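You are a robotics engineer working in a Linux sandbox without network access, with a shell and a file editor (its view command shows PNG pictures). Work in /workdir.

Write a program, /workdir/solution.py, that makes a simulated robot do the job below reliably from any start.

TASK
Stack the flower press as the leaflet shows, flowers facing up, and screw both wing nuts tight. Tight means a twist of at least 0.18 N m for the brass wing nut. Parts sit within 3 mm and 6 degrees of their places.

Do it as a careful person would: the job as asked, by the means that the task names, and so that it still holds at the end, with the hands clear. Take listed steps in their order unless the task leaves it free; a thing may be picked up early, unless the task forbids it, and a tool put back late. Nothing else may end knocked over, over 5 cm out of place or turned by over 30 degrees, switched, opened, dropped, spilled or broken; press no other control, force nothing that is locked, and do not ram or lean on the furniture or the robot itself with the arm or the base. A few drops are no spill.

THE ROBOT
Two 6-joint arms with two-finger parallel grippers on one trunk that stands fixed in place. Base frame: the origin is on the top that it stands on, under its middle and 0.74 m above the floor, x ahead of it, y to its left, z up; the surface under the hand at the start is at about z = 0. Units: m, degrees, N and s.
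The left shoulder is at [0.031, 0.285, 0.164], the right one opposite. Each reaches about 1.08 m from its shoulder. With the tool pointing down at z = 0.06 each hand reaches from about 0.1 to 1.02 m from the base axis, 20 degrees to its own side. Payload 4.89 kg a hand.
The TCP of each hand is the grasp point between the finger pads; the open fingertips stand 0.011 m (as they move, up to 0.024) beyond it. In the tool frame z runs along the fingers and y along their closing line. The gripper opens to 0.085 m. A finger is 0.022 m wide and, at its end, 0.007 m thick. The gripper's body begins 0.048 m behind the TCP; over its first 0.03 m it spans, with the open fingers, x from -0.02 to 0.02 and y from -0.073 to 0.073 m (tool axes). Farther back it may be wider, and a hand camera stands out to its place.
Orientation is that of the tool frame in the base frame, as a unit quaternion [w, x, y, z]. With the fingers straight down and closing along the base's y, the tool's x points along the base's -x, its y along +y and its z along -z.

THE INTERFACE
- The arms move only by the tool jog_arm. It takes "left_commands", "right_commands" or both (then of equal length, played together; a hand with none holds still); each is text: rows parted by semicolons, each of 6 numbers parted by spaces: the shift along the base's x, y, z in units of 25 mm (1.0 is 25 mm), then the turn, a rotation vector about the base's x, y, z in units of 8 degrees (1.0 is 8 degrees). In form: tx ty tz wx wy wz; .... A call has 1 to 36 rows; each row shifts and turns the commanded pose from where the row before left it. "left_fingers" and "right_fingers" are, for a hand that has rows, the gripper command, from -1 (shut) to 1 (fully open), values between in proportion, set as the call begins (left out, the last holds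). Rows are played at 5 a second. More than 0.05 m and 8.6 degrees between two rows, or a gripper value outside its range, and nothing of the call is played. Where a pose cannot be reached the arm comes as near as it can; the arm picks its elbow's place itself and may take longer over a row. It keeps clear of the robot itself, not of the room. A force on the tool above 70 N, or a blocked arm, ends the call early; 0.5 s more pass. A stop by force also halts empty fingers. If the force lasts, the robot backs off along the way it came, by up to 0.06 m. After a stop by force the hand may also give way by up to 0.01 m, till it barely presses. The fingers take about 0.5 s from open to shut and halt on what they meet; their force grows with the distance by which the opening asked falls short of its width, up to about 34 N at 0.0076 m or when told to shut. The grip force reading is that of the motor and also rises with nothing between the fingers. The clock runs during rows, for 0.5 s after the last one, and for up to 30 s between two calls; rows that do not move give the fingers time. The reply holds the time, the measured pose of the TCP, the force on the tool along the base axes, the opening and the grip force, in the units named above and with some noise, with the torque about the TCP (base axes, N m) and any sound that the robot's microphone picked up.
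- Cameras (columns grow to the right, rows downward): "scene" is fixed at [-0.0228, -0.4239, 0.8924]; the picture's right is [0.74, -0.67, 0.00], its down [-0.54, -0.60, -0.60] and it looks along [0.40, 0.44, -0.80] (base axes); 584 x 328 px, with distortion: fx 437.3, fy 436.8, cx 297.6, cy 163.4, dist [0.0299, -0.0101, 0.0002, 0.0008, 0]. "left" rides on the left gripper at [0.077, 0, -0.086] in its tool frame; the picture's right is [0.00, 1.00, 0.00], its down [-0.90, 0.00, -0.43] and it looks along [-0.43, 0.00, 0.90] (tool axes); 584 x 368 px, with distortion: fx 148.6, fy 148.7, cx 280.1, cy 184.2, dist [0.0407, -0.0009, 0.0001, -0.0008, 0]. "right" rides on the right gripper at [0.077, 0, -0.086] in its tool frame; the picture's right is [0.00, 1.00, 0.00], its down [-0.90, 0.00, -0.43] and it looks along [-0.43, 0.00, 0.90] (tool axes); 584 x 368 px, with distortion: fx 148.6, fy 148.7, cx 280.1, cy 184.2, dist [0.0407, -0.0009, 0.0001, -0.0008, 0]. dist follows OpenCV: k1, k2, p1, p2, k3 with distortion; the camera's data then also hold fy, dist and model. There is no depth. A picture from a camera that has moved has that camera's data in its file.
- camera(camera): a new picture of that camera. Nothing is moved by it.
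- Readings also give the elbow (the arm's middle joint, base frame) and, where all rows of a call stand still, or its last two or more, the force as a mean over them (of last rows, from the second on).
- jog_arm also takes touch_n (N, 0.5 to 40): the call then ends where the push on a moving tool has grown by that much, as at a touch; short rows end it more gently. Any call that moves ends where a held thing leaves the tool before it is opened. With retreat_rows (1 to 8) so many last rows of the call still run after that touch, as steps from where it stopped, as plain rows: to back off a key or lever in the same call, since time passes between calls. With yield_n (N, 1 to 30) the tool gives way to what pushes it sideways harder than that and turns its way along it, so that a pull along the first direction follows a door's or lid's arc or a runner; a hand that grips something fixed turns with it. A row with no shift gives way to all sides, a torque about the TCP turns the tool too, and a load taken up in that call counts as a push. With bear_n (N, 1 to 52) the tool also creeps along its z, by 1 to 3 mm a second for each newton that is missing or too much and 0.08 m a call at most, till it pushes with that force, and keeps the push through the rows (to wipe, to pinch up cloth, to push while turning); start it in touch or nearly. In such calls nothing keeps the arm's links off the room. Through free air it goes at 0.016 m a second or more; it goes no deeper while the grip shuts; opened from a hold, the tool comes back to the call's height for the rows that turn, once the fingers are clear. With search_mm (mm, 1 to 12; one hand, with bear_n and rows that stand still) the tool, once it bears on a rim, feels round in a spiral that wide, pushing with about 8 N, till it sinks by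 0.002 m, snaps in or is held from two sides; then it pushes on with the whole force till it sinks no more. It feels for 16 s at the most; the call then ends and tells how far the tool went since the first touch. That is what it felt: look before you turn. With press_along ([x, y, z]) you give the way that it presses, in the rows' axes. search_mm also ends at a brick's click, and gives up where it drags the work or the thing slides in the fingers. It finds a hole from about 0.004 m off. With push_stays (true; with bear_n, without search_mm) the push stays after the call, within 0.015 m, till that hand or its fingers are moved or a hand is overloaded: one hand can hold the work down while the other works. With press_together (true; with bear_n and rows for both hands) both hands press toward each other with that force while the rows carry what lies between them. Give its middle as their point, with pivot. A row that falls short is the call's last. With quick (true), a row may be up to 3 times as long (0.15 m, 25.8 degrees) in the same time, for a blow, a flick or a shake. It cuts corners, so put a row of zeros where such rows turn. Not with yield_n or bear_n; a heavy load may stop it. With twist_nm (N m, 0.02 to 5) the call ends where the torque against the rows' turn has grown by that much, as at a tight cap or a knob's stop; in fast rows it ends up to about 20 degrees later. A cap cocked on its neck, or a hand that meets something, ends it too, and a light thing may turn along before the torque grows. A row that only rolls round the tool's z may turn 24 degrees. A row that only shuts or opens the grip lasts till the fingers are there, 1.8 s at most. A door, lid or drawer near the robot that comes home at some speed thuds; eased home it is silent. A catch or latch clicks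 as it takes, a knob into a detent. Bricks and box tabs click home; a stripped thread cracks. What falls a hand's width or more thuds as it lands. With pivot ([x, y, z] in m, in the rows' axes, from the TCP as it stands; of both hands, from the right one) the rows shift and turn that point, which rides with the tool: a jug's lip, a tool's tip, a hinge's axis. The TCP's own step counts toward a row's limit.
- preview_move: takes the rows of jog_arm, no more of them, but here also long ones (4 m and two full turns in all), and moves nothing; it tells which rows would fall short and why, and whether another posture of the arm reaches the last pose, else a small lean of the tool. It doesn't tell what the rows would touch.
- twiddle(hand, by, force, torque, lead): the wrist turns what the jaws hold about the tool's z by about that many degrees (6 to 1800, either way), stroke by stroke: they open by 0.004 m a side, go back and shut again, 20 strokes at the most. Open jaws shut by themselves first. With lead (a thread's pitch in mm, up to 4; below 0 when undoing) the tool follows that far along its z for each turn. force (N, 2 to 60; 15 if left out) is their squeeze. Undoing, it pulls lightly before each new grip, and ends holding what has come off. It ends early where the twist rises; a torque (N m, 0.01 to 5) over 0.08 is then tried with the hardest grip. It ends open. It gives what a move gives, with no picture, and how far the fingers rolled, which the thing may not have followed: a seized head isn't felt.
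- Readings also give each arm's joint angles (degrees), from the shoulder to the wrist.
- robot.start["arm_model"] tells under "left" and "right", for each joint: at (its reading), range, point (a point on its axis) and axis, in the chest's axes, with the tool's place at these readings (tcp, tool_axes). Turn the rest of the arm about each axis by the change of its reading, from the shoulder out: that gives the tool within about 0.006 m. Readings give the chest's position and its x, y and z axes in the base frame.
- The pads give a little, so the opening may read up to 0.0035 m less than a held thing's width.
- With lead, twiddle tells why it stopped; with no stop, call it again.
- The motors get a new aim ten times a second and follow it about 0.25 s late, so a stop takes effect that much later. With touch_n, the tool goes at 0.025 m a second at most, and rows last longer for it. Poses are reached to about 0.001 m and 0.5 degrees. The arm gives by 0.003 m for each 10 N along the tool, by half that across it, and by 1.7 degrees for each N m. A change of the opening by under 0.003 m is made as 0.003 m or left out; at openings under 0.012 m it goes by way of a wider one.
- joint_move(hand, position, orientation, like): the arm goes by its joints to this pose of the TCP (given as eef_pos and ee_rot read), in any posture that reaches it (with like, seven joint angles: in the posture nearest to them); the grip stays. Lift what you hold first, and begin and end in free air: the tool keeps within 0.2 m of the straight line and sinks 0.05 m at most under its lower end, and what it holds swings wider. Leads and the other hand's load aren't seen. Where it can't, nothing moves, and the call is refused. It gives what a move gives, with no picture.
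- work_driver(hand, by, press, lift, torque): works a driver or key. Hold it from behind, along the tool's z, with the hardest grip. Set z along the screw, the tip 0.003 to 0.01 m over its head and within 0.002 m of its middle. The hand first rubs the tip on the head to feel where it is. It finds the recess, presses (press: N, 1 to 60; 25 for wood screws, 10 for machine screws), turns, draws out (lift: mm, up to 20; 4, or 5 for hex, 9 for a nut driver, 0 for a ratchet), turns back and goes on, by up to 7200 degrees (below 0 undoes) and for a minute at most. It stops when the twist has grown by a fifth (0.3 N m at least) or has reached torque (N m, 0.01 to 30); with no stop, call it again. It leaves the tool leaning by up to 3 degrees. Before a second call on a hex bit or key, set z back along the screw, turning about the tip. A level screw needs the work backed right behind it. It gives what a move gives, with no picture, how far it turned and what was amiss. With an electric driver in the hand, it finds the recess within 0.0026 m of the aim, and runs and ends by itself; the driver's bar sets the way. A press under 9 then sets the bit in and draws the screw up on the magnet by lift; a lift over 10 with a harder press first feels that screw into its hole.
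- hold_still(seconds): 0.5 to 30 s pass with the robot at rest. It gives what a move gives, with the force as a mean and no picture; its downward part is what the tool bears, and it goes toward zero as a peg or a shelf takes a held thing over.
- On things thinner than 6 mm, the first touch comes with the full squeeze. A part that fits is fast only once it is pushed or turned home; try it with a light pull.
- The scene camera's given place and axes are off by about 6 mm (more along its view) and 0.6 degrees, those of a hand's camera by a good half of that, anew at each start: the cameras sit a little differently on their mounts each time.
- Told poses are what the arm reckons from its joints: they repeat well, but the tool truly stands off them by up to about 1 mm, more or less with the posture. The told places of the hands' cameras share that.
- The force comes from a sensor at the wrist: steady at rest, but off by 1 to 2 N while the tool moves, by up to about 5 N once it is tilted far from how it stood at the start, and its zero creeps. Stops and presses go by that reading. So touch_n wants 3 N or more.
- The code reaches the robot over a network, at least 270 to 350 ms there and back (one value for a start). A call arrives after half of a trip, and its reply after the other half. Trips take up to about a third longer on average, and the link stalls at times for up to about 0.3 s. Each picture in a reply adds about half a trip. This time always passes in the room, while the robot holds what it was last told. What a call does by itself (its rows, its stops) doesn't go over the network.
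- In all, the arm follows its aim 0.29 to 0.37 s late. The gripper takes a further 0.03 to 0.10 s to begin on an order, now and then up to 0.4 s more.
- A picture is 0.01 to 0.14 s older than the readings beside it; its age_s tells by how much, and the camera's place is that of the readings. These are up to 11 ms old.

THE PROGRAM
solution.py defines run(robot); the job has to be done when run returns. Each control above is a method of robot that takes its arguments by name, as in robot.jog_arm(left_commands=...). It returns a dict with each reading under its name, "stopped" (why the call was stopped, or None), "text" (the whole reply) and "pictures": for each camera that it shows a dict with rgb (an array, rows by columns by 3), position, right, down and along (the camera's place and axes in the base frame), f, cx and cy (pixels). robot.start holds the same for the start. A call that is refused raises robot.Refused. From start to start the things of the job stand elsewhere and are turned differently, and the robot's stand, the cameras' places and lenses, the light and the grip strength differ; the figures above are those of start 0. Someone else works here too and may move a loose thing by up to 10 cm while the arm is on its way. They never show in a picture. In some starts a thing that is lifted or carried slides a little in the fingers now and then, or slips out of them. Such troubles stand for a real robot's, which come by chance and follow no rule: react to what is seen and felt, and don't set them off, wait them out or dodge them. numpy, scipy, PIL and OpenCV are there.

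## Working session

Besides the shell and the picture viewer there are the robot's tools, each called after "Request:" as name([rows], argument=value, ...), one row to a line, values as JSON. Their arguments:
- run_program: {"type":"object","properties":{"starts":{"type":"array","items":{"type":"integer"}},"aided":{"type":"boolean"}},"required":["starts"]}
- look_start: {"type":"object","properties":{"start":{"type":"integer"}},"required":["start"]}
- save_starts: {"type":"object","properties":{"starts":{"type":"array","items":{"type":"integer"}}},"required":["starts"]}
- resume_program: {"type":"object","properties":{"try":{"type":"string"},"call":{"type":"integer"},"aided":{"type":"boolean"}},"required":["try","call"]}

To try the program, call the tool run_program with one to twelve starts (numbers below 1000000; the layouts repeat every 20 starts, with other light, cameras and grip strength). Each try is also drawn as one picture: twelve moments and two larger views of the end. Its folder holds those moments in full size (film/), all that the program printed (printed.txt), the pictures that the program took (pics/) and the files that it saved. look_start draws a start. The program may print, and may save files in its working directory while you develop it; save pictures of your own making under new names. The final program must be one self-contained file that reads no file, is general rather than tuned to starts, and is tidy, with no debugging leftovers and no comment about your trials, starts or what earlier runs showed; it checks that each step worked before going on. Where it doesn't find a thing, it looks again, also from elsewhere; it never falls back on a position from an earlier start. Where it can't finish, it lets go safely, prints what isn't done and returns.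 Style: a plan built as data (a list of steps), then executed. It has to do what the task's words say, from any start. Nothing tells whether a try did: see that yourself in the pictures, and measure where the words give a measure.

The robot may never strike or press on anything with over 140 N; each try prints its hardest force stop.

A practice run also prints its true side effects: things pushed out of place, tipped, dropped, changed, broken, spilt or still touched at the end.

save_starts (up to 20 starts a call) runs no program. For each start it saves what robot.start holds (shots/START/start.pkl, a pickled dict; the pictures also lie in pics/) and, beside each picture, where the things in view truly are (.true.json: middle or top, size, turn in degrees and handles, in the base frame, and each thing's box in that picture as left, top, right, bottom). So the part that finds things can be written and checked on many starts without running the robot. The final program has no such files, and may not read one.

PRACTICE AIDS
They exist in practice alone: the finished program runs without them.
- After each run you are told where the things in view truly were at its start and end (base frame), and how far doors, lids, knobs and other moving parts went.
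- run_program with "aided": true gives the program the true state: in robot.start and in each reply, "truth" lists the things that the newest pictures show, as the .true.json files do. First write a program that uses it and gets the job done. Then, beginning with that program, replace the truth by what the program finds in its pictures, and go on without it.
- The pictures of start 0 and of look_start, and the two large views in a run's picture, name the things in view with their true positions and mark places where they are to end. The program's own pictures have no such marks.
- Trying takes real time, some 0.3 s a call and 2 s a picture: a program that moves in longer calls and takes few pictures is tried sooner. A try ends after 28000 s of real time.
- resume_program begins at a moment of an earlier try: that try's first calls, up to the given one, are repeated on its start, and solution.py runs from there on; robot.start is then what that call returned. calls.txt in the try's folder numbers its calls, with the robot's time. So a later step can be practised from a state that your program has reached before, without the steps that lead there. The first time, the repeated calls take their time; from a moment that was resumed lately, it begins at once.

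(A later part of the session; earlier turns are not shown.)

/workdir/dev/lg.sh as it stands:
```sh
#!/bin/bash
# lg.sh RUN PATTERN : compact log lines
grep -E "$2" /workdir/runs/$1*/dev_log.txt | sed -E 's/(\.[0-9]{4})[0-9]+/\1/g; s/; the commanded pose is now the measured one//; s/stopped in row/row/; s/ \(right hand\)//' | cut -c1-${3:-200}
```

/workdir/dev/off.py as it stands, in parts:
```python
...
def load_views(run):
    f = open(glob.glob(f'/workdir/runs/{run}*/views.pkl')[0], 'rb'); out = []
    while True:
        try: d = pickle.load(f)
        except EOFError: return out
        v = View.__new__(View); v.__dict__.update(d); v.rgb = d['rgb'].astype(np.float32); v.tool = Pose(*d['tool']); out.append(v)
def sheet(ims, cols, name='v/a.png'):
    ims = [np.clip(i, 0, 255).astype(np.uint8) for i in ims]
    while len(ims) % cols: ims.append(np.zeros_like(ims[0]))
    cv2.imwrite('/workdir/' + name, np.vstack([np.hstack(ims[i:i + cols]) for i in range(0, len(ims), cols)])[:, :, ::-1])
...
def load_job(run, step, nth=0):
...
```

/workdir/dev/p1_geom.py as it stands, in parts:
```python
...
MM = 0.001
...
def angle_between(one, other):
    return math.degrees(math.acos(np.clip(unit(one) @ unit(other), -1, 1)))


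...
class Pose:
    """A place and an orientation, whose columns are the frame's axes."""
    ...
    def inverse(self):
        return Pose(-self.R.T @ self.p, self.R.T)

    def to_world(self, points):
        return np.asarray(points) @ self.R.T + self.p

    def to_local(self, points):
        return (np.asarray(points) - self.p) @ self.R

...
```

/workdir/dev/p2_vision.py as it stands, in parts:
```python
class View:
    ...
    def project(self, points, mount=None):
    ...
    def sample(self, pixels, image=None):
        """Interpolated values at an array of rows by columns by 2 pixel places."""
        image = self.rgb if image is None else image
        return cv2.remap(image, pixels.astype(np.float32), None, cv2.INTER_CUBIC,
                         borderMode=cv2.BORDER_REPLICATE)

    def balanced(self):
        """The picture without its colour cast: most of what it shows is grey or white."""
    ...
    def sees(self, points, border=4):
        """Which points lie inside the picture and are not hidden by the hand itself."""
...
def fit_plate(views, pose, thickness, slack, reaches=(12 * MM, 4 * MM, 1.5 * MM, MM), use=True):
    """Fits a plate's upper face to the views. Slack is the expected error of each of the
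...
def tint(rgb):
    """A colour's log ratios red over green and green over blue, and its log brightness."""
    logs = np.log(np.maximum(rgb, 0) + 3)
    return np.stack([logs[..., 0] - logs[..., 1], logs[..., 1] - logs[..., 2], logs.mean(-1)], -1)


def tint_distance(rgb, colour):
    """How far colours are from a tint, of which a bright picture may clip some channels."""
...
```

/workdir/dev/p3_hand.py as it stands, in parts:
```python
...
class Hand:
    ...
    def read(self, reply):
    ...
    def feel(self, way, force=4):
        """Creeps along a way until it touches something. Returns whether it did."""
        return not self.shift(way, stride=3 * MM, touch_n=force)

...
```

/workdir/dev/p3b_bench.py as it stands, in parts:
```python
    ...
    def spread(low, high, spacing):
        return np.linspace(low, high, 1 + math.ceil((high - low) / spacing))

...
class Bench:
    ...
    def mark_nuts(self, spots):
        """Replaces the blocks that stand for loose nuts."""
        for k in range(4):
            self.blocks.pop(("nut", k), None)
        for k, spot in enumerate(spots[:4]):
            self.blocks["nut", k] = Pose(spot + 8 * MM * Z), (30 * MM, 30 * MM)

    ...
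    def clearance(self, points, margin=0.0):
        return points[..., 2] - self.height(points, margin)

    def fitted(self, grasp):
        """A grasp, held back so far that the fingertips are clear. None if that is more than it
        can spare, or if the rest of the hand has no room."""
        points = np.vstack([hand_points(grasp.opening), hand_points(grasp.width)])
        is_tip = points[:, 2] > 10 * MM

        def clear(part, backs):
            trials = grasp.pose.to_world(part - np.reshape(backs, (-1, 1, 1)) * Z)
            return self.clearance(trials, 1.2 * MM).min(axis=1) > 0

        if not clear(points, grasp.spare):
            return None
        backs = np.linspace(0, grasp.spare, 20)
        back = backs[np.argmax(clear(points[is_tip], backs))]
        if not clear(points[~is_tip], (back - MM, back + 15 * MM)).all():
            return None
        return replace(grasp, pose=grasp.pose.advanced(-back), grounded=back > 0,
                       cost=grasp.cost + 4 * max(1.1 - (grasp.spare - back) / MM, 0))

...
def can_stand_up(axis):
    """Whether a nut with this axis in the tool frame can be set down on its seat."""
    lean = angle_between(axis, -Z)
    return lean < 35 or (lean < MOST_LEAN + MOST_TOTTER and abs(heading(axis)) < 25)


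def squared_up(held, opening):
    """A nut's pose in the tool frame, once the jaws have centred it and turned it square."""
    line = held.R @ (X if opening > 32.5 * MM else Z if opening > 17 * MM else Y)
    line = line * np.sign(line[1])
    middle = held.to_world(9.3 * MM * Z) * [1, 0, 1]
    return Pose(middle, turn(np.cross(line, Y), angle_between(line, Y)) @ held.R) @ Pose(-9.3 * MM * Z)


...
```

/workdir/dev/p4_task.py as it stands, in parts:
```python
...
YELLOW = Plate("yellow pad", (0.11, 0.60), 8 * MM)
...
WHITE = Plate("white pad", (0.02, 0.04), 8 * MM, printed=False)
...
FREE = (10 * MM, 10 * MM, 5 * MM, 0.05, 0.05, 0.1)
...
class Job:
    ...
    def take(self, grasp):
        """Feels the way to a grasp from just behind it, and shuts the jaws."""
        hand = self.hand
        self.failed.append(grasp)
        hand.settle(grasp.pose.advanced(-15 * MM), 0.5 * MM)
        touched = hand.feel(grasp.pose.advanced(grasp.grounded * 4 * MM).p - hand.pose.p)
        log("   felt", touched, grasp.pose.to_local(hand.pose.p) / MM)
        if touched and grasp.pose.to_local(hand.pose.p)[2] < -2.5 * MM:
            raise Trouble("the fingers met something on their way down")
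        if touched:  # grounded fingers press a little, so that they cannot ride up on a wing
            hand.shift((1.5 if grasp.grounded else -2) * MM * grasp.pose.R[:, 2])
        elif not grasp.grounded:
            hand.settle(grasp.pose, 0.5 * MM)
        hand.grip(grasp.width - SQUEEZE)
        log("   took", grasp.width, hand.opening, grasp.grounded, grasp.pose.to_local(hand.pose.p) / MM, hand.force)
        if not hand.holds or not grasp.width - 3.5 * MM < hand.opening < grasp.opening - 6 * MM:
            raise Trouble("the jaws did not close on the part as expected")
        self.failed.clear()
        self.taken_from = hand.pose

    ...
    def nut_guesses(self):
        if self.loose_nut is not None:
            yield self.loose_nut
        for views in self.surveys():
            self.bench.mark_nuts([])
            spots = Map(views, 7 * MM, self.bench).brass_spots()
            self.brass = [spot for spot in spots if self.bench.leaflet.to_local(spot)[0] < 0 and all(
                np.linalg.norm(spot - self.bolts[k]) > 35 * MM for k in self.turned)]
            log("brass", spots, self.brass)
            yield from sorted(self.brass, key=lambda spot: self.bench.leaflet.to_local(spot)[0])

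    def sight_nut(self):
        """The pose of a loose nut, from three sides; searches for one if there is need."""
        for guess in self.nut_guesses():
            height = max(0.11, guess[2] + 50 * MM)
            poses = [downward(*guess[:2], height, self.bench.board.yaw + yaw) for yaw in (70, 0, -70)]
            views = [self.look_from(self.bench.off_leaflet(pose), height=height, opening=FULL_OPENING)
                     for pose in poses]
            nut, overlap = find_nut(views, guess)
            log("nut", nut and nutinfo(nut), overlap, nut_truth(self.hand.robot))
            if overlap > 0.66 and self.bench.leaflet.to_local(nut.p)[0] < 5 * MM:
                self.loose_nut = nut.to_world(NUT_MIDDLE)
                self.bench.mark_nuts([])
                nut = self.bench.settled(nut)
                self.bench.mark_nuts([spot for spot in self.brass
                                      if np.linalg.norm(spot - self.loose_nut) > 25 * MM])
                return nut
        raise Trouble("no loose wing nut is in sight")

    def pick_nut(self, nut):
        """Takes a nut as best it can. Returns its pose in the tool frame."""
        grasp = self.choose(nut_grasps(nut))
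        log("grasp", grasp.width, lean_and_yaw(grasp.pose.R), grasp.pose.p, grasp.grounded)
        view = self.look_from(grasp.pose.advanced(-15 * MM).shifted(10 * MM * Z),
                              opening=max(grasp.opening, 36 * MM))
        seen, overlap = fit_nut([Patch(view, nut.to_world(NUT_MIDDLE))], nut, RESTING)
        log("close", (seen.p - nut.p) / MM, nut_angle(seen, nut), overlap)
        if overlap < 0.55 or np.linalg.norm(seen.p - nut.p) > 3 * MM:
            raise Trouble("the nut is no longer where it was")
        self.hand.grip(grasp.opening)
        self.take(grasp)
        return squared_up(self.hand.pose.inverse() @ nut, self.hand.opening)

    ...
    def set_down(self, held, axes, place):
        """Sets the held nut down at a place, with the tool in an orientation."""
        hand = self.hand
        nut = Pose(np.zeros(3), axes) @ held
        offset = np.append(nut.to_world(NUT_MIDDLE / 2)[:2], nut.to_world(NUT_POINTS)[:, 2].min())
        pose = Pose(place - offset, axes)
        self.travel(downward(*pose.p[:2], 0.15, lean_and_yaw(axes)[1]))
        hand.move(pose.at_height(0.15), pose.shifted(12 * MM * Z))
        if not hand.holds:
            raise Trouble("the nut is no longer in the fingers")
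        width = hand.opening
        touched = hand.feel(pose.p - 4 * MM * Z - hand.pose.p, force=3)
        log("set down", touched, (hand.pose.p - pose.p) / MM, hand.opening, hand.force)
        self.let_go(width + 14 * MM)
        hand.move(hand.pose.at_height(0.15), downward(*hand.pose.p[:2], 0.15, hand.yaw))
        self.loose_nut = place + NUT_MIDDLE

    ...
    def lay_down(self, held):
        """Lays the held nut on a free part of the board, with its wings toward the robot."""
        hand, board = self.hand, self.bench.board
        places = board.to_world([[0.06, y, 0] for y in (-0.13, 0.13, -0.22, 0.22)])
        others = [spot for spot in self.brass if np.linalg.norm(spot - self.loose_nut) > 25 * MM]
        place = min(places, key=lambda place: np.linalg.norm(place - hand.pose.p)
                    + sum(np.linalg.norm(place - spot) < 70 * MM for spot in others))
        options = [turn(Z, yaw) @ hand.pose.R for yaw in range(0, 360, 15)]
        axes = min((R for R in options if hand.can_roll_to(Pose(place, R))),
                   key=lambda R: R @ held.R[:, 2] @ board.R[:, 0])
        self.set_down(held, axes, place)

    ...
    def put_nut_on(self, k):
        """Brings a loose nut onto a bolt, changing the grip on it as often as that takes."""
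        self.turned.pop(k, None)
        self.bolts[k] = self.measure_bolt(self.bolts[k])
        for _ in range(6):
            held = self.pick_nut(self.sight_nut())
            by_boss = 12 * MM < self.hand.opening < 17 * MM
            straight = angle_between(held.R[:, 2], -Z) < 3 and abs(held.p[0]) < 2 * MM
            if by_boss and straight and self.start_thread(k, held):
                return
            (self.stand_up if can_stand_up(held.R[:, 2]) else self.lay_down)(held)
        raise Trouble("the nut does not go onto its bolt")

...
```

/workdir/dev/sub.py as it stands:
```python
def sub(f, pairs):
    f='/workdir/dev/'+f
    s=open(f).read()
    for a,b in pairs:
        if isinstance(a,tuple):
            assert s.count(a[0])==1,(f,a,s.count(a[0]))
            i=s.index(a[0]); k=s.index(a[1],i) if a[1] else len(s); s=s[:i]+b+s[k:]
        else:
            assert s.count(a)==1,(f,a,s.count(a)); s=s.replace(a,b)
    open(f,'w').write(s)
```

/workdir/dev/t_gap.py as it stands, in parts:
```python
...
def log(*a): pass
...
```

```bash
cd /workdir; cat > /tmp/e1.py <<'E'
exec(open('/workdir/dev/sub.py').read())
sub('p4_task.py',[
("""            self.brass = [spot for spot in spots if self.bench.leaflet.to_local(spot)[0] < 0 and all(
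                np.linalg.norm(spot - self.bolts[k]) > 35 * MM for k in self.turned)]
            log("brass", spots, self.brass)
            yield from sorted(self.brass, key=lambda spot: self.bench.leaflet.to_local(spot)[0])
""","""            self.brass = [spot for spot in spots if self.bench.leaflet.to_local(spot)[0] < 0 and all(
                np.linalg.norm(spot - self.bolts[k]) > 35 * MM for k in self.turned)]
            self.brass.sort(key=lambda spot: self.bench.leaflet.to_local(spot)[0])
            log("brass", spots, self.brass)
            while self.brass:
                yield self.brass.pop(0)
"""),
("""                self.bench.mark_nuts([spot for spot in self.brass
                                      if np.linalg.norm(spot - self.loose_nut) > 25 * MM])
""","""                self.brass = [spot for spot in self.brass if spot[2] < self.stack_top
                              and np.linalg.norm(spot - self.loose_nut) > 25 * MM]
                self.bench.mark_nuts(self.brass)
"""),
("""        others = [spot for spot in self.brass if np.linalg.norm(spot - self.loose_nut) > 25 * MM]
""",""),
("for spot in others))","for spot in self.brass))"),
("grasp.width - 3.5 * MM < hand.opening","grasp.width - 5.5 * MM < hand.opening"),
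('''        """Takes a nut as best it can. Returns its pose in the tool frame."""''',
 '''        """Takes a nut as best it can. Returns its pose in the tool frame, and whether the
        opening bears that pose out."""'''),
("        return squared_up(self.hand.pose.inverse() @ nut, self.hand.opening)",
 "        held = squared_up(self.hand.pose.inverse() @ nut, grasp.width)\n        return held, abs(self.hand.opening - grasp.width) < 2.5 * MM"),
("""            held = self.pick_nut(self.sight_nut())
            by_boss = 12 * MM < self.hand.opening < 17 * MM
""","""            held, certain = self.pick_nut(self.sight_nut())
            by_boss = certain and 12 * MM < self.hand.opening < 16.5 * MM
"""),
("(self.stand_up if can_stand_up(held.R[:, 2]) else self.lay_down)(held)",
 "(self.stand_up if certain and can_stand_up(held.R[:, 2]) else self.lay_down)(held)"),
("""        touched = hand.feel(pose.p - 4 * MM * Z - hand.pose.p, force=3)
        log("set down", touched, (hand""","""        hand.feel(pose.p - 4 * MM * Z - hand.pose.p, force=3)
        log("set down", hand.stopped, (hand"""),
])
sub('p3b_bench.py',[
("4 * max(1.1 - (grasp.spare - back) / MM, 0)","5 * max(1.5 - (grasp.spare - back) / MM, 0)"),
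("def squared_up(held, opening):","def squared_up(held, width):"),
("(X if opening > 32.5 * MM else Z if opening > 17 * MM else Y)","(X if width > 32.5 * MM else Z if width > 17 * MM else Y)"),
])
E
python3 /tmp/e1.py; grep -h "took" runs/016_*/dev_log.txt runs/014_*/dev_log.txt | awk '{print $3, $4}' | sort | uniq -c; cat dev/t_mc.py; cat dev/t_gap.py
```

```text
      3 0.0035 0.0036
      1 0.015 0.0061
     17 0.015 0.0151
     36 0.015 0.0152
      1 0.015 0.0156
      3 0.0186 0.0144
      1 0.0186 0.0149
      3 0.0186 0.0184
      2 0.0186 0.0186
      4 0.0186 0.0187
      1 0.0346 0.0262
      1 0.0346 0.0277
      1 0.0346 0.0334
      1 0.0346 0.0335
      1 0.0346 0.0336
      7 0.0346 0.0338
     16 0.0346 0.034
      3 0.0346 0.0341
     10 0.0346 0.0343
     26 0.0346 0.0344
     37 0.0346 0.0346
      5 0.052 0.0518
     58 0.052 0.052
     51 0.052 0.0521
      5 0.052 0.0522
exec(open('/workdir/dev/t_gap.py').read().split("if __name__")[0])
import collections
mode=sys.argv[1]; rng=np.random.default_rng(1)
j=load_job('014_start41','second wing',0); j.failed=[]; j.bench.mark_nuts([])
j.bench.leaflet=j.bench.edge@Pose(33.5*MM*X)
res=collections.defaultdict(list); n=0
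while n<int(sys.argv[2]):
    kind=rng.choice(['up','side','side','side','tips']); yaw=rng.uniform(0,360)
    R=turn(Z,yaw)@{'up':np.eye(3),'side':turn(X,90)@turn(Z,rng.choice([-20,20])),'tips':turn(X,120)}[kind]
    if mode=='gap': p=j.bench.edge.to_world([rng.uniform(0.005,0.03),rng.uniform(-.15,.15),0]); z0=0
    elif mode=='board': p=j.bench.board.to_world([rng.uniform(-0.145,0.145),rng.uniform(-.3,.3),0]); z0=BOARD_TOP
    elif mode=='near': p=j.bench.board.to_world([rng.uniform(-0.11,0.0),rng.uniform(-.12,.12),0]); z0=BOARD_TOP
    elif mode=='top': p=j.places[BASE].to_world([rng.uniform(-0.085,0.085),rng.uniform(-.02,.02),0]); z0=j.stack_top
    nut=Pose(p,R)@Pose(-NUT_MIDDLE); nut=nut.shifted((z0-nut.to_world(NUT_POINTS)[:,2].min())*Z)
    if j.bench.clearance(nut.to_world(NUT_POINTS)).min()<-1e-4: continue
    n+=1; t=time.time()
    try: g=j.choose(nut_grasps(nut)); d=desc(g,nut); ok=1
    except Trouble: d='NONE'; ok=0
    res[kind].append(ok)
    if not ok or len(sys.argv)>3: print(kind,'span %.0f axis %.0f'%(wrap(nut.yaw,180),heading(nut.R[:,2])),(j.bench.edge if mode=='gap' else j.bench.board).to_local(p)[:2]*1e3,d,round(time.time()-t,1),flush=True)
print({k:(sum(v),len(v)) for k,v in res.items()})
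exec(open('/workdir/dev/off.py').read())
def log(*a): pass
def desc(g,nut):
    h=g.pose.inverse()@nut; l,y=lean_and_yaw(g.pose.R)
    return 'w %.1f open %.0f lean %s yaw %.0f held %s axis %s gr %s tip %.1f'%(g.width*1e3,g.opening*1e3,np.degrees(l[:2]).round(),y,(h.to_world(9.3*MM*Z)*1e3).round(1),h.R[:,2].round(2),g.grounded,g.pose.to_world(hand_points(g.width))[:,2].min()*1e3)
if __name__=='__main__':
  N=pickle.load(open('/workdir/dev/offnuts.pkl','rb'))
  for s in N:
    j=load_job(f'014_start{s}','second wing',0); j.failed=[]
    A=[v for v in load_views(f'014_start{s}') if v.call<=35]
    for v in A: v.mount=j.hand.mount
    t=time.time(); j.bench.leaflet=find_leaflet(A,j.bench.edge); print(s,len(A),j.bench.edge.to_local(j.bench.leaflet.p)*1e3,j.bench.leaflet.yaw,time.time()-t)
    j.bench.mark_nuts([]); nut=j.bench.settled(Pose(*N[s])); print('  ',nutinfo(nut))
    for k in range(3):
        t=time.time()
        try: g=j.choose(nut_grasps(nut)); j.failed.append(g); print('   ',desc(g,nut),round(time.time()-t,1))
        except Trouble as e: print('   ',e,time.time()-t); break
```

```bash
cd /workdir; dev/lg.sh 016_start61 "sight|candidate|TROUBLE|face" 200 | sed -n 22,60p; cat > /tmp/a.py <<'E'
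exec(open('/workdir/dev/off.py').read())
ims=[]
for run,c0 in (('016_start61',165),('016_start66',72)):
    V=[v for v in load_views(run) if v.call>c0][:5]
    print([(v.call,v.by,v.tool.p) for v in V])
    ims+=[v.rgb for v in V[2:5]]
sheet(ims,3)
E
python3 /tmp/a.py
```

```text
#55    face yellow pad [152.06 135.59 72.23] True
#81    face yellow pad [127.76 113.22 59.85] True
#88 sight pink pad P([0.3046 0.3191 0.0291] yaw 89.9 tilt 0.2) 0.9753
#88    face pink pad [128.92 91.29 106.32] True
#114    face pink pad [135.41 95.74 110.40] True
#121 sight blue pad P([0.3040 -0.1404 0.0290] yaw 89.9 tilt 0.4) 1
#121    face blue pad [110.63 138.03 176.38] True
#144    face blue pad [81.85 101.59 130.88] True
#151 sight white pad P([0.2198 0.3192 0.0292] yaw 89.8 tilt 0.6) 1
#151    face white pad [137.82 138.81 138.87] False
#165 TROUBLE stack the white pad the part slipped out of the fingers
#175 sight white pad P([0.2197 0.3208 0.0391] yaw 86.2 tilt 8.8) 0.1375
#184   candidate white pad P([0.4568 0.0852 0.0210] yaw 135.8 tilt 0.0) 0.2115
#184   candidate white pad P([0.2050 0.1417 0.0239] yaw 89.9 tilt 0.0) 0.5395
#184    face white pad [188.55 188.95 186.30] True
#184   candidate white pad P([0.4545 0.0033 0.0238] yaw 132.9 tilt 0.0) 0.2222
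#184   candidate white pad P([0.5636 0.1678 0.0594] yaw 69.4 tilt 0.0) 0.0333
#184   candidate white pad P([0.4366 0.0023 0.0593] yaw 128.1 tilt 0.0) 0.3333
#184   candidate white pad P([0.4338 0.0890 0.0661] yaw 134.7 tilt 0.0) 0.3208
#184   candidate white pad P([0.5438 0.1686 0.0780] yaw 69.4 tilt 0.0) 0.0666
#184   candidate white pad P([0.4269 0.0121 0.0736] yaw 125.3 tilt 0.0) 0.3409
#184   candidate white pad P([0.4346 0.0971 0.0732] yaw 126.0 tilt 0.0) 0.2593
#193   candidate white pad P([0.4601 0.0792 0.0252] yaw 136.4 tilt 0.0) 0.35
#193   candidate white pad P([0.2203 0.1296 0.0497] yaw 89.0 tilt 0.0) 0.25
#193   candidate white pad P([0.4510 -0.0084 0.0242] yaw 137.3 tilt 0.0) 0.3
#193   candidate white pad P([0.2188 0.1228 0.0988] yaw 89.6 tilt 0.0) 0.1863
#193   candidate white pad P([0.4369 0.0875 0.0570] yaw 123.3 tilt 0.0) 0.2766
#193   candidate white pad P([0.4327 -0.0164 0.0597] yaw 135.6 tilt 0.0) 0.3784
#193   candidate white pad P([0.4210 -0.0216 0.0798] yaw 119.7 tilt 0.0) 0.3667
#193   candidate white pad P([0.4159 0.0600 0.0787] yaw 129.0 tilt 0.0) 0.3269
#193   candidate white pad P([0.2217 0.1309 0.0875] yaw 89.6 tilt 0.0) 0.38
#202   candidate white pad P([0.4481 0.0999 0.0261] yaw 141.1 tilt 0.0) 0.2545
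#202   candidate white pad P([0.4583 -0.0039 0.0068] yaw 145.4 tilt 0.0) 0.1852
#202   candidate white pad P([0.5777 0.1611 0.0243] yaw 66.2 tilt 0.0) 0.1667
#202   candidate white pad P([0.4855 0.1688 0.0554] yaw 113.7 tilt 0.0) 0.2
#202   candidate white pad P([0.5605 0.1678 0.0586] yaw 64.7 tilt 0.0) 0.2
#202   candidate white pad P([0.4350 0.0084 0.0631] yaw 130.4 tilt 0.0) 0.35
#202   candidate white pad P([0.5940 0.0820 0.0790] yaw 40.0 tilt 0.0) 0.0666
#202   candidate white pad P([0.4823 0.1545 0.0568] yaw 113.1 tilt 0.0) 0.2708
[(172, 'look_from<view_of_plate', array([0.22, 0.32, 0.13])), (175, 'look_from<view_of_plate', array([0.22, 0.32, 0.13])), (178, 'look_from<surveys', array([ 0.38, -0.17,  0.24])), (181, 'look_from<surveys', array([0.38, 0.05, 0.24])), (184, 'look_from<surveys', array([0.38, 0.27, 0.24]))]
[(79, 'look_from<view_of_plate', array([ 0.22, -0.14,  0.14])), (82, 'look_from<view_of_plate', array([ 0.22, -0.14,  0.13])), (85, 'look_from<surveys', array([ 0.38, -0.17,  0.24])), (88, 'look_from<surveys', array([0.38, 0.05, 0.24])), (91, 'look_from<surveys', array([0.38, 0.27, 0.24]))]
```

View /workdir/v/a.png

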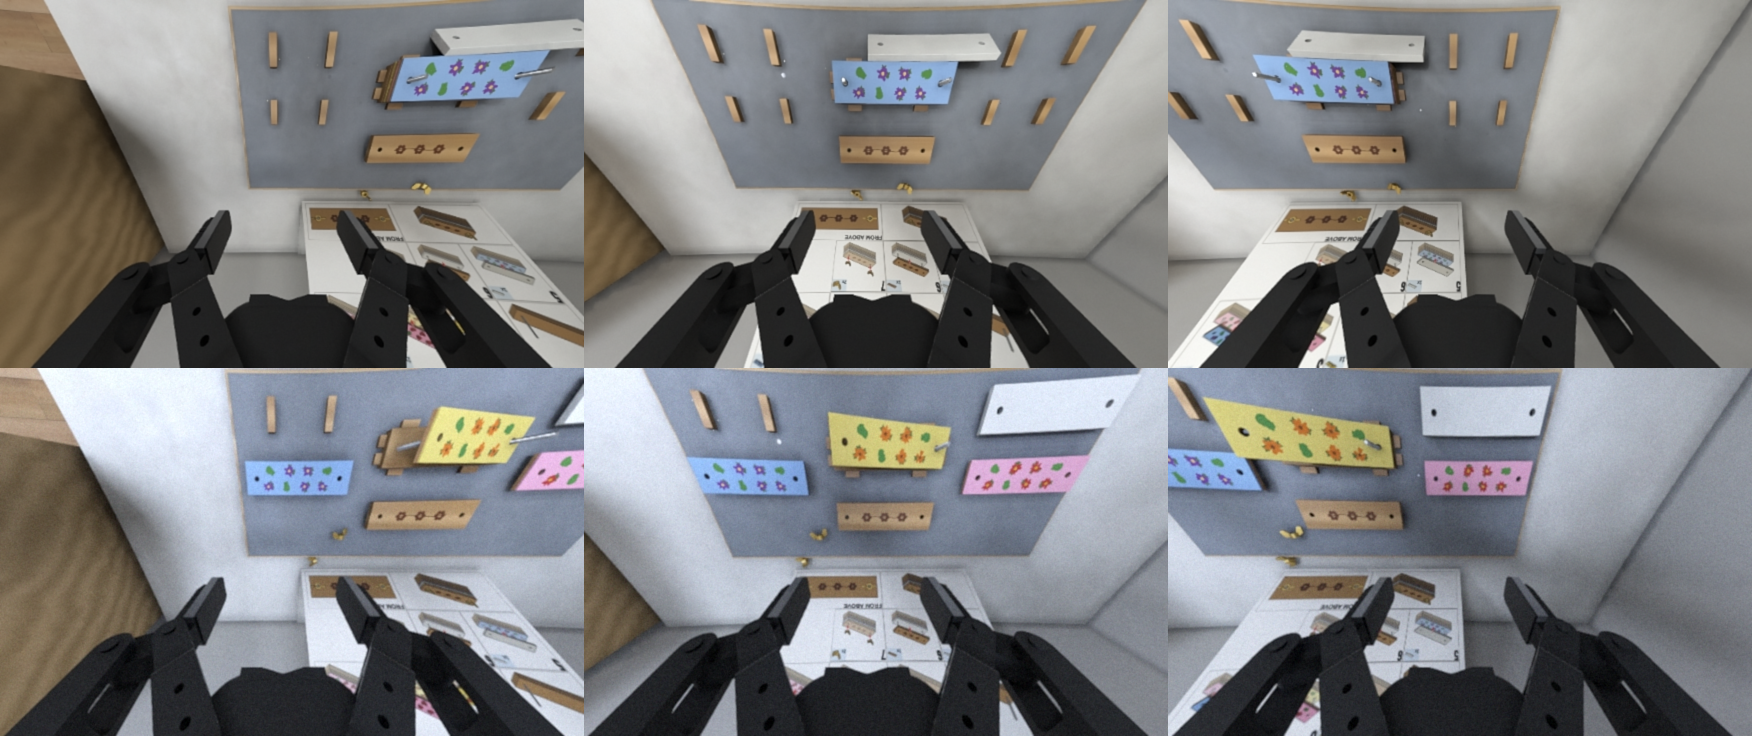

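```bash
cd /workdir; cat > dev/p2a_search.py <<'E'


def plate_probes():
    """Points on a plate's face, and four rows of points a little way off its four sides."""
    steps = np.linspace(-1, 1, 7)
    face = [[84 * x, y, 0] for x in steps for y in (-22, -8, 8, 22)]
    flanks = [[80 * x, side * 33, -4] for side in (-1, 1) for x in steps]
    ends = [[side * 98, 20 * y, -4] for side in (-1, 1) for y in steps]
    return np.array(face + flanks + ends) * MM


PROBES = plate_probes()


def likeness_image(view, colour, board):
    """How much each pixel looks like a plate of this tint; a neutral one outshines the board."""
    rgb = cv2.blur(view.balanced(), (3, 3))
    distance = tint_distance(rgb, colour)
    if np.linalg.norm(colour) > 0.1:
        return np.float32(np.exp(-0.5 * (distance / (0.05 + 0.12 * np.linalg.norm(colour))) ** 2))
    spots = board.to_world(np.mgrid[-0.14:0.14:15j, -0.32:0.32:30j, 0:1].T[0])
    brightness = tint(rgb)[..., 2]
    grey = np.median(view.sample(view.project(spots), np.float32(brightness))[view.sees(spots)])
    return np.float32(np.clip((brightness - grey - 0.05) / 0.2, 0, 1) * (distance < 0.1))


def search_plate(views, colour, bench, around, spread):
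    """Poses, tilted in any way, at which the views show a plate-shaped patch of a tint, best
    first. They are sought within a spread (x, y, yaw) of a pose."""
    images = [likeness_image(view, colour, bench.board) for view in views]
    random = np.random.default_rng(0)

    def axes(states):
        return Rotation.from_euler("ZYX", states[:, 3:], degrees=True).as_matrix()

    def score(states):
        points = states[:, None, :3] + PROBES @ axes(states).transpose(0, 2, 1)
        total, weight = 0, 1e-3
        for view, image in zip(views, images):
            seen = view.sees(points)
            total += np.clip(view.sample(view.project(points), image), 0, 1) * seen
            weight += seen
        like = total / weight
        around = like[:, -28:].reshape(-1, 4, 7).mean(axis=-1)
        sunk = np.maximum(-bench.clearance(points[:, :-28], -4 * MM).min(axis=1), 0)
        return like[:, :-28].mean(axis=1) - (around.max(axis=1) + around.mean(axis=1)) / 2 - 30 * sunk

    middle = np.array([*around.p[:2], 50 * MM, around.yaw, 0, 0])
    half = np.array([*spread[:2], 40 * MM, spread[2], 30, 85])
    states = middle + half * random.uniform(-1, 1, (20000, 6))
    scores = score(states)
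    for keep, size in zip(np.geomspace(1500, 60, 50), np.geomspace(1, 0.06, 50)):
        best = np.argsort(-scores)[:int(keep)]
        states, scores = states[best], scores[best]
        steps = random.normal(size=states.shape) * (random.random(states.shape) < 0.5)
        trials = states + size * steps * [15 * MM, 15 * MM, 12 * MM, 8, 8, 25]
        trials[:, 5] = np.clip(trials[:, 5], -88, 88)
        tried = score(trials)
        states, scores = np.where((tried > scores)[:, None], trials, states), np.maximum(tried, scores)
    found = []
    for k in np.argsort(-scores):
        pose = Pose(states[k, :3], axes(states)[k])
        if scores[k] > 0.3 and all(np.linalg.norm(pose.p - other.p) > 15 * MM
                                   or angle_between(pose.R[:, 2], other.R[:, 2]) > 12 for other in found):
            found.append(pose)
            log("   patch", pose, scores[k])
    return found[:3]
E
cat > /tmp/a.py <<'E'
exec(open('/workdir/dev/off.py').read())
def log(*a): print(*[('%s yaw %.0f tilt %.0f n %s'%(x.p*1e3,x.yaw,x.tilt,x.R[:,2]) if isinstance(x,Pose) else x) for x in a])
for run,c0,pl in (('016_start61',165,WHITE),('016_start66',72,YELLOW)):
    V=[v for v in load_views(run) if v.call>c0 and 'surveys' in v.by]
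    j=load_job(run,'stack the '+pl.name,1); j.bench.blocks.pop(pl,None)
    print([ (t['centre'],t['yaw'],t['tilt']) for t in V[1].truth if pl.name.split()[0] in t['name']])
    for k in range(3):
        t=time.time(); vs=V[3*k:3*k+3]
        P=search_plate(vs,np.array(pl.tint),j.bench,j.bench.board,(0.17,0.36,90)); print(time.time()-t)
        for p in P: log('      fit',*fit_plate(vs,p,pl.thickness,FREE))
E
python3 /tmp/a.py
```

```text
[([0.22, 0.142, 0.034], -90.0, 51)]
   patch [284.06 398.47  73.14] yaw -10 tilt 64 n [0.   0.9  0.43] 0.5065410677857228
   patch [301.68 401.91  66.5 ] yaw 2 tilt 64 n [-0.    0.9   0.44] 0.4875859569375305
   patch [429.67 -68.3   86.49] yaw -82 tilt 63 n [ 0.89 -0.01  0.45] 0.47818706458892957
   patch [ 287.85 -238.83   50.63] yaw -2 tilt 77 n [ 0.01 -0.97  0.23] 0.42293980974504053
   patch [215.23 142.85  70.45] yaw 85 tilt 16 n [ 0.04 -0.27  0.96] 0.4120125797588428
   patch [208.4  132.44  58.83] yaw 82 tilt 28 n [ 0.17 -0.44  0.88] 0.39643031011054153
   patch [225.11 121.69  67.18] yaw 77 tilt 35 n [-0.56 -0.13  0.82] 0.3941881561961749
   patch [348.3  425.73  26.55] yaw 5 tilt 59 n [-0.05  0.86  0.52] 0.39108070089772484
   patch [436.42 -11.34  74.98] yaw 83 tilt 61 n [ 0.88 -0.02  0.48] 0.3868487221158917
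   patch [230.91 165.22  68.81] yaw -73 tilt 36 n [-0.51  0.29  0.81] 0.37883861351997117
   patch [226.38 142.08  69.93] yaw 79 tilt 18 n [0.24 0.21 0.95] 0.37088813405805815
   patch [238.2  138.35  73.95] yaw 78 tilt 19 n [-0.27 -0.19  0.94] 0.36104021121503244
   patch [243.57 131.01  98.26] yaw 78 tilt 74 n [ 0.93 -0.25  0.28] 0.3374449614787739
   patch [225.22 166.03  55.23] yaw 75 tilt 13 n [-0.12  0.2   0.97] 0.3237118855004071
   patch [228.68 169.71  62.29] yaw -65 tilt 29 n [0.26 0.41 0.88] 0.3226567887146729
   patch [359.99 417.26  37.5 ] yaw 5 tilt 65 n [-0.03  0.9   0.43] 0.3199958162513923
   patch [241.38 252.93  75.81] yaw -83 tilt 77 n [-0.97 -0.01  0.23] 0.31975796540952145
   patch [459.22 -73.4   40.02] yaw 77 tilt 62 n [ 0.88 -0.09  0.46] 0.31687481490974156
   patch [487.66  63.    75.63] yaw 61 tilt 35 n [-0.47 -0.33  0.82] 0.3143981144535743
   patch [227.79 117.34  64.14] yaw -71 tilt 6 n [ 0.1  -0.03  0.99] 0.30306345066671475
2.7448935508728027
      fit [283.8  369.89  72.2 ] yaw -16 tilt 65 n [0.15 0.89 0.42] 0.21348314606741572
      fit [301.68 401.91  66.5 ] yaw 2 tilt 64 n [-0.    0.9   0.44] 0.0
      fit [429.67 -68.3   86.49] yaw -82 tilt 63 n [ 0.89 -0.01  0.45] 0.0
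   patch [458.65 137.8   25.65] yaw -88 tilt 60 n [0.87 0.   0.5 ] 0.5565697418961468
   patch [455.6  107.57  68.45] yaw -81 tilt 73 n [-0.91 -0.3   0.3 ] 0.4641286272529082
   patch [447.41  94.1   83.88] yaw 49 tilt 48 n [-0.19  0.72  0.67] 0.4588869100227817
   patch [214.01 118.92  50.84] yaw 92 tilt 40 n [-0.58 -0.27  0.77] 0.44123871310432494
   patch [459.03 210.46  59.42] yaw 76 tilt 27 n [-0.44 -0.12  0.89] 0.43298983141512726
   patch [460.08 217.83  66.28] yaw 39 tilt 82 n [-0.56  0.82  0.14] 0.427677399250973
   patch [185.35  97.06  69.19] yaw 88 tilt 74 n [-0.96 -0.01  0.28] 0.42022240925764687
   patch [415.57  17.76 100.64] yaw 92 tilt 30 n [-0.22 -0.45  0.86] 0.42000655877344345
   patch [223.8  130.83  64.97] yaw 76 tilt 35 n [-0.53 -0.22  0.82] 0.39383375991098923
   patch [458.77  76.54  63.42] yaw 69 tilt 46 n [-0.66  0.28  0.7 ] 0.393508909527579
   patch [458.06 213.93  63.7 ] yaw 40 tilt 64 n [-0.42  0.8   0.43] 0.39194566448052953
   patch [424.62  44.56 104.7 ] yaw 58 tilt 88 n [ 0.85 -0.52  0.03] 0.3755162230344333
   patch [ 441.21 -126.37   84.96] yaw -74 tilt 74 n [-0.93 -0.25  0.27] 0.36973390117877425
   patch [ 469.2  -112.13   66.65] yaw -69 tilt 58 n [0.69 0.49 0.53] 0.36443689457578843
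   patch [475.36 218.3   45.81] yaw 65 tilt 79 n [-0.89  0.42  0.19] 0.36313583439081887
   patch [448.84 133.35  84.43] yaw -44 tilt 88 n [0.71 0.71 0.03] 0.36202609946073483
   patch [166.25 411.86  60.7 ] yaw -56 tilt 88 n [0.81 0.58 0.04] 0.3617520119122822
   patch [462.49 190.82  52.41] yaw 77 tilt 25 n [ 0.01 -0.43  0.9 ] 0.35929712659688084
   patch [478.85 158.38  86.96] yaw 60 tilt 23 n [-0.31 -0.22  0.92] 0.35508192566026364
   patch [450.56  69.78  67.95] yaw -87 tilt 10 n [0.09 0.14 0.99] 0.3549999562651144
   patch [221.51 120.01  76.32] yaw 100 tilt 35 n [-0.57 -0.03  0.82] 0.3529262076612856
   patch [448.28 153.89  84.15] yaw -86 tilt 29 n [-0.24  0.42  0.88] 0.3433463964446018
   patch [452.55 258.35  81.93] yaw -17 tilt 53 n [ 0.06 -0.8   0.6 ] 0.3427347952410653
   patch [459.31 232.77  58.45] yaw 45 tilt 43 n [-0.47  0.5   0.73] 0.342450728109533
   patch [456.49 231.5   75.41] yaw -29 tilt 83 n [0.56 0.82 0.13] 0.34169956982232785
   patch [442.94  82.35  92.38] yaw -43 tilt 40 n [ 0.15 -0.63  0.76] 0.3372117257082896
   patch [ 437.51 -187.95   88.24] yaw 13 tilt 52 n [-0.03 -0.79  0.62] 0.3359433227643218
   patch [216.99 431.61  79.37] yaw 10 tilt 43 n [-0.24 -0.64  0.73] 0.331182120167521
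   patch [166.36 364.59  57.25] yaw -79 tilt 53 n [0.79 0.07 0.61] 0.3283051162240634
   patch [446.45 188.34  83.83] yaw -62 tilt 60 n [-0.76 -0.43  0.49] 0.3256731303440109
   patch [448.75  28.39  70.8 ] yaw 87 tilt 61 n [ 0.82 -0.3   0.48] 0.3256023865080697
   patch [458.76 205.61  77.99] yaw 44 tilt 85 n [ 0.71 -0.7   0.09] 0.32462040620331123
   patch [155.23 413.25  52.  ] yaw -68 tilt 58 n [-0.81 -0.24  0.53] 0.32138001694860696
   patch [ 461.93 -114.74   75.78] yaw -76 tilt 64 n [-0.9  -0.02  0.43] 0.32094717495952596
   patch [482.98 314.44  38.51] yaw -79 tilt 20 n [-0.31  0.13  0.94] 0.31807747244171747
   patch [480.18 140.36  52.85] yaw -64 tilt 86 n [0.89 0.45 0.07] 0.3178337041184707
   patch [451.42 241.48  74.69] yaw -66 tilt 11 n [-0.13 -0.15  0.98] 0.31397754540561107
   patch [231.07 143.93  88.63] yaw 89 tilt 33 n [-0.54 -0.01  0.84] 0.3138991985383641
   patch [455.41 219.46  68.53] yaw 90 tilt 42 n [0.48 0.47 0.75] 0.31363983152088815
   patch [452.15 308.53  81.88] yaw 94 tilt 31 n [-0.38  0.34  0.86] 0.3130682165537677
   patch [215.57 148.81  43.86] yaw 81 tilt 53 n [-0.76  0.23  0.61] 0.3128655904819544
   patch [ 463.34 -109.19   71.85] yaw -25 tilt 23 n [-0.16  0.36  0.92] 0.31267724889640724
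   patch [199.52 402.5   71.62] yaw 12 tilt 70 n [-0.03  0.94  0.34] 0.3116861400445805
   patch [447.73 265.61  94.1 ] yaw 1 tilt 88 n [ 0.04 -1.    0.03] 0.3114778053274502
   patch [467.83 275.97  57.59] yaw 100 tilt 18 n [-0.23  0.2   0.95] 0.31103904218620926
   patch [165.11 382.5   46.65] yaw -81 tilt 39 n [ 0.63 -0.02  0.78] 0.3089214753796947
   patch [459.39 293.02  61.68] yaw -65 tilt 61 n [-0.81 -0.34  0.48] 0.308776907881429
   patch [458.1  267.6   57.44] yaw -79 tilt 30 n [-0.5   0.06  0.86] 0.3075265722288443
   patch [ 464.85 -145.57   83.92] yaw -42 tilt 9 n [-0.15 -0.07  0.99] 0.30605633571280483
   patch [456.19 310.87  74.83] yaw 88 tilt 26 n [0.12 0.42 0.9 ] 0.30599970347681404
   patch [219.64 416.94  86.56] yaw 31 tilt 58 n [ 0.34 -0.78  0.53] 0.30330195875623345
   patch [461.26 139.33  70.27] yaw -88 tilt 29 n [-0.26 -0.4   0.88] 0.3028229322263083
   patch [167.47 336.08  81.09] yaw -73 tilt 70 n [0.81 0.47 0.35] 0.3009274957613379
   patch [458.23 280.79  87.69] yaw -33 tilt 88 n [-0.54 -0.84  0.03] 0.3005514114400255
2.6286120414733887
      fit [458.65 137.8   25.65] yaw -88 tilt 60 n [0.87 0.   0.5 ] 0.0
      fit [476.17 123.48  33.78] yaw -89 tilt 69 n [-0.93 -0.04  0.36] 0.8311688311688312
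      fit [413.67 108.08 114.53] yaw 58 tilt 35 n [-0.05  0.58  0.82] 0.23728813559322035
   patch [466.66 140.38  27.27] yaw -90 tilt 73 n [ 0.96 -0.    0.29] 0.5928325512310725
   patch [465.98 277.88  87.52] yaw -55 tilt 58 n [-0.65 -0.54  0.54] 0.43561845659634435
   patch [456.36 288.13  93.19] yaw -44 tilt 48 n [-0.29 -0.68  0.67] 0.42708885218860704
   patch [461.77 268.58  95.02] yaw -57 tilt 37 n [-0.21 -0.56  0.8 ] 0.3922672874434854
   patch [ 472.94 -104.81   77.87] yaw -86 tilt 36 n [-0.56 -0.21  0.8 ] 0.38565131031489724
   patch [478.62 249.73  76.7 ] yaw -81 tilt 42 n [-0.54 -0.4   0.74] 0.381312978546944
   patch [344.14 406.95  49.49] yaw 1 tilt 59 n [-0.01  0.86  0.51] 0.37655094184044613
   patch [145.67 -54.2   95.98] yaw 44 tilt 55 n [0.6  0.56 0.58] 0.3623404974696567
   patch [170.55 263.78  78.09] yaw 64 tilt 50 n [ 0.75 -0.11  0.65] 0.3609430974350347
   patch [159.11 276.97  64.82] yaw 58 tilt 24 n [0.41 0.08 0.91] 0.35147750553395307
   patch [488.31 -67.68  48.41] yaw -76 tilt 26 n [0.25 0.37 0.9 ] 0.35131236981015596
   patch [227.24 132.88  65.78] yaw 78 tilt 48 n [-0.74 -0.14  0.66] 0.3444720770959081
   patch [ 443.11 -201.85   75.33] yaw 85 tilt 70 n [ 0.94 -0.02  0.34] 0.3391388607654332
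   patch [464.42 253.98  95.02] yaw 79 tilt 19 n [-0.33  0.02  0.95] 0.33899397827037336
   patch [484.02 214.58  61.52] yaw 82 tilt 36 n [-0.49 -0.32  0.81] 0.33805175315466784
   patch [ 467.66 -168.97   76.3 ] yaw 87 tilt 25 n [-0.24 -0.36  0.9 ] 0.3375020216679998
   patch [485.42 -77.09  56.94] yaw -69 tilt 5 n [-0.01  0.08  1.  ] 0.334886136194253
   patch [ 476.45 -119.38   60.66] yaw -89 tilt 30 n [-0.45 -0.2   0.87] 0.3337897613820119
   patch [476.17 -68.3   40.65] yaw 76 tilt 9 n [0.11 0.11 0.99] 0.3333982601556943
   patch [ 485.6  -105.34   45.47] yaw -76 tilt 16 n [-0.23 -0.16  0.96] 0.33331767539445056
   patch [ 475.3  -165.36   59.96] yaw 73 tilt 61 n [-0.84  0.25  0.49] 0.33115914014393166
   patch [401.1  441.61  44.46] yaw 17 tilt 80 n [-0.3   0.94  0.18] 0.3304624694928051
   patch [487.51 -86.75  49.73] yaw -81 tilt 27 n [-0.4   0.21  0.89] 0.33005896423749215
   patch [223.85 392.47  77.03] yaw 10 tilt 64 n [0.04 0.9  0.44] 0.3283411171446794
   patch [482.24 240.55  76.27] yaw -73 tilt 51 n [-0.77  0.11  0.62] 0.3259424066450538
   patch [469.56 -90.63  81.8 ] yaw -75 tilt 58 n [-0.81 -0.23  0.53] 0.3254548043052682
   patch [482.31 290.39  63.03] yaw -83 tilt 25 n [-0.37 -0.21  0.9 ] 0.3247559559800367
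   patch [178.07 271.24  90.44] yaw 49 tilt 65 n [ 0.69 -0.58  0.43] 0.32397440901675967
   patch [185.31 357.53  56.3 ] yaw -55 tilt 26 n [-0.29  0.34  0.9 ] 0.32218181812186486
   patch [185.13 246.33  68.5 ] yaw -69 tilt 65 n [-0.88 -0.23  0.42] 0.322068727708711
   patch [477.89 -51.55  60.88] yaw 68 tilt 23 n [ 0.39 -0.08  0.92] 0.31928906586784966
   patch [475.44 -70.8   73.15] yaw -82 tilt 27 n [0.12 0.44 0.89] 0.31866207548872727
   patch [150.95  90.84  96.79] yaw 57 tilt 64 n [-0.56  0.7   0.44] 0.3178103922835729
   patch [ 473.43 -124.51   71.26] yaw 84 tilt 11 n [-0.19 -0.01  0.98] 0.31571116078200523
   patch [168.48 276.81  66.02] yaw -24 tilt 69 n [-0.61 -0.71  0.35] 0.3145059192281
   patch [478.49 200.74  82.59] yaw 81 tilt 24 n [ 0.07 -0.39  0.92] 0.3135713161887174
   patch [ 168.83 -190.75   81.56] yaw 59 tilt 26 n [0.42 0.12 0.9 ] 0.31288013995080083
   patch [169.74 264.13  82.62] yaw 58 tilt 23 n [0.19 0.33 0.92] 0.31202579962727917
   patch [ 472.63 -139.02   65.63] yaw 86 tilt 21 n [-0.33 -0.14  0.93] 0.3106377844581184
   patch [ 198.75 -211.54   38.11] yaw -4 tilt 36 n [ 0.01 -0.59  0.81] 0.3096591893396383
   patch [489.49 189.01  64.76] yaw 68 tilt 42 n [-0.66 -0.06  0.75] 0.3094866600388505
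   patch [478.19 -63.46  44.59] yaw 67 tilt 81 n [-0.9   0.41  0.15] 0.30698251950795163
   patch [486.19 311.94  51.57] yaw 81 tilt 38 n [-0.62 -0.07  0.78] 0.3065071913589578
   patch [174.41 221.15  78.02] yaw -15 tilt 28 n [0.42 0.19 0.89] 0.30402387485556603
   patch [492.96 262.59  43.62] yaw -76 tilt 18 n [0.21 0.23 0.95] 0.30032322103949194
2.8639371395111084
      fit [465.6  139.98  27.19] yaw -89 tilt 73 n [0.96 0.01 0.29] 0.4
      fit [465.69 282.01  83.36] yaw -54 tilt 64 n [-0.65 -0.62  0.44] 0.07317073170731707
      fit [454.43 283.37  99.83] yaw -46 tilt 84 n [-0.67 -0.74  0.11] 0.10236220472440945
[([0.264, 0.093, 0.059], -90.0, 18)]
   patch [261.15  89.75  43.2 ] yaw -89 tilt 10 n [0.16 0.08 0.98] 0.5238017379650588
   patch [267.15  93.89  65.87] yaw -89 tilt 30 n [0.49 0.1  0.86] 0.490067239396755
   patch [292.28 113.19 100.69] yaw 88 tilt 87 n [-1.    0.01  0.05] 0.4694054553020265
   patch [266.94  63.82  77.46] yaw -97 tilt 17 n [ 0.21 -0.21  0.95] 0.4639398784953771
   patch [269.46  68.78  79.66] yaw 85 tilt 37 n [ 0.6  -0.08  0.8 ] 0.42101346563265435
   patch [263.12  91.46  65.25] yaw -92 tilt 15 n [-0.24 -0.08  0.97] 0.39652430603706257
   patch [267.58  54.78  94.24] yaw 78 tilt 25 n [-0.31 -0.29  0.9 ] 0.3807495686040772
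   patch [265.95  88.47  82.49] yaw 87 tilt 20 n [-0.31  0.12  0.94] 0.380247325996298
   patch [281.37  97.41  73.3 ] yaw -92 tilt 66 n [0.91 0.06 0.41] 0.36256023115559954
   patch [254.11  72.33  77.22] yaw 87 tilt 43 n [-0.67  0.14  0.73] 0.30971953397662916
2.893890857696533
      fit [262.68  91.25  46.03] yaw -91 tilt 6 n [0.01 0.11 0.99] 0.39915966386554624
      fit [263.83  94.75  62.85] yaw -90 tilt 17 n [0.01 0.3  0.95] 0.927710843373494
      fit [292.28 113.19 100.69] yaw 88 tilt 87 n [-1.    0.01  0.05] 0.0
   patch [262.07  97.92  61.6 ] yaw 93 tilt 29 n [-0.49 -0.03  0.87] 0.44417075161075403
   patch [267.31  63.9   68.06] yaw -80 tilt 26 n [ 0.43 -0.1   0.9 ] 0.411271373032209
   patch [262.07  86.81  81.16] yaw -84 tilt 26 n [ 0.34 -0.27  0.9 ] 0.3731046494819462
   patch [254.07  85.3   90.9 ] yaw -80 tilt 39 n [-0.58 -0.26  0.77] 0.34487755011301613
   patch [259.18  92.07  66.26] yaw -81 tilt 42 n [-0.59 -0.31  0.74] 0.3422888852444206
   patch [264.37  59.17  77.93] yaw 84 tilt 31 n [ 0.24 -0.46  0.86] 0.33025674157389695
   patch [260.41  97.71  65.42] yaw -85 tilt 16 n [ 0.25 -0.12  0.96] 0.3259743055409502
2.9440152645111084
      fit [261.06  93.72  56.16] yaw 91 tilt 27 n [-0.45  0.03  0.89] 0.525
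      fit [270.34  64.88  77.95] yaw -81 tilt 34 n [ 0.54 -0.1   0.83] 0.5934065934065934
      fit [261.61  95.46  75.78] yaw -89 tilt 9 n [ 0.01 -0.15  0.99] 0.42948717948717946
   patch [269.34  96.1   69.43] yaw 82 tilt 21 n [0.26 0.25 0.93] 0.5040502082748217
   patch [269.52  98.19  64.11] yaw -101 tilt 34 n [ 0.53 -0.18  0.83] 0.4954599328681236
   patch [264.97  95.62  51.26] yaw -93 tilt 2 n [ 0.03 -0.    1.  ] 0.48822504086273366
   patch [268.49  70.23  73.36] yaw 74 tilt 29 n [ 0.15 -0.46  0.88] 0.35902834555666685
   patch [273.44  99.24  79.79] yaw -93 tilt 41 n [ 0.6  -0.25  0.76] 0.33836824638586793
   patch [281.36  79.17  81.41] yaw -91 tilt 59 n [ 0.82 -0.24  0.51] 0.33453888667698556
   patch [273.67 100.43  40.19] yaw 71 tilt 30 n [0.5  0.03 0.87] 0.3342669430573775
   patch [279.31  87.24  82.12] yaw 69 tilt 6 n [-0.01 -0.1   0.99] 0.3321298738616112
   patch [265.19  68.41  54.28] yaw -85 tilt 6 n [ 0.05 -0.08  1.  ] 0.33126411878892004
   patch [271.85  90.98  68.29] yaw 63 tilt 29 n [ 0.08 -0.48  0.87] 0.31720456857453416
   patch [273.57  81.49  78.39] yaw -84 tilt 27 n [-0.41 -0.21  0.89] 0.3101435794830483
   patch [297.06 103.73  86.71] yaw 84 tilt 81 n [-0.99  0.05  0.16] 0.3050078987152535
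   patch [270.51  64.1   66.14] yaw 70 tilt 55 n [ 0.75 -0.33  0.58] 0.300895622351522
2.9725425243377686
      fit [263.8   96.5   62.74] yaw 90 tilt 18 n [0.01 0.31 0.95] 0.9801980198019802
      fit [268.29  99.46  73.73] yaw -98 tilt 30 n [ 0.49 -0.12  0.87] 0.5333333333333333
      fit [263.2  102.28  52.68] yaw -95 tilt 4 n [ 0.03 -0.06  1.  ] 0.4777777777777778
```

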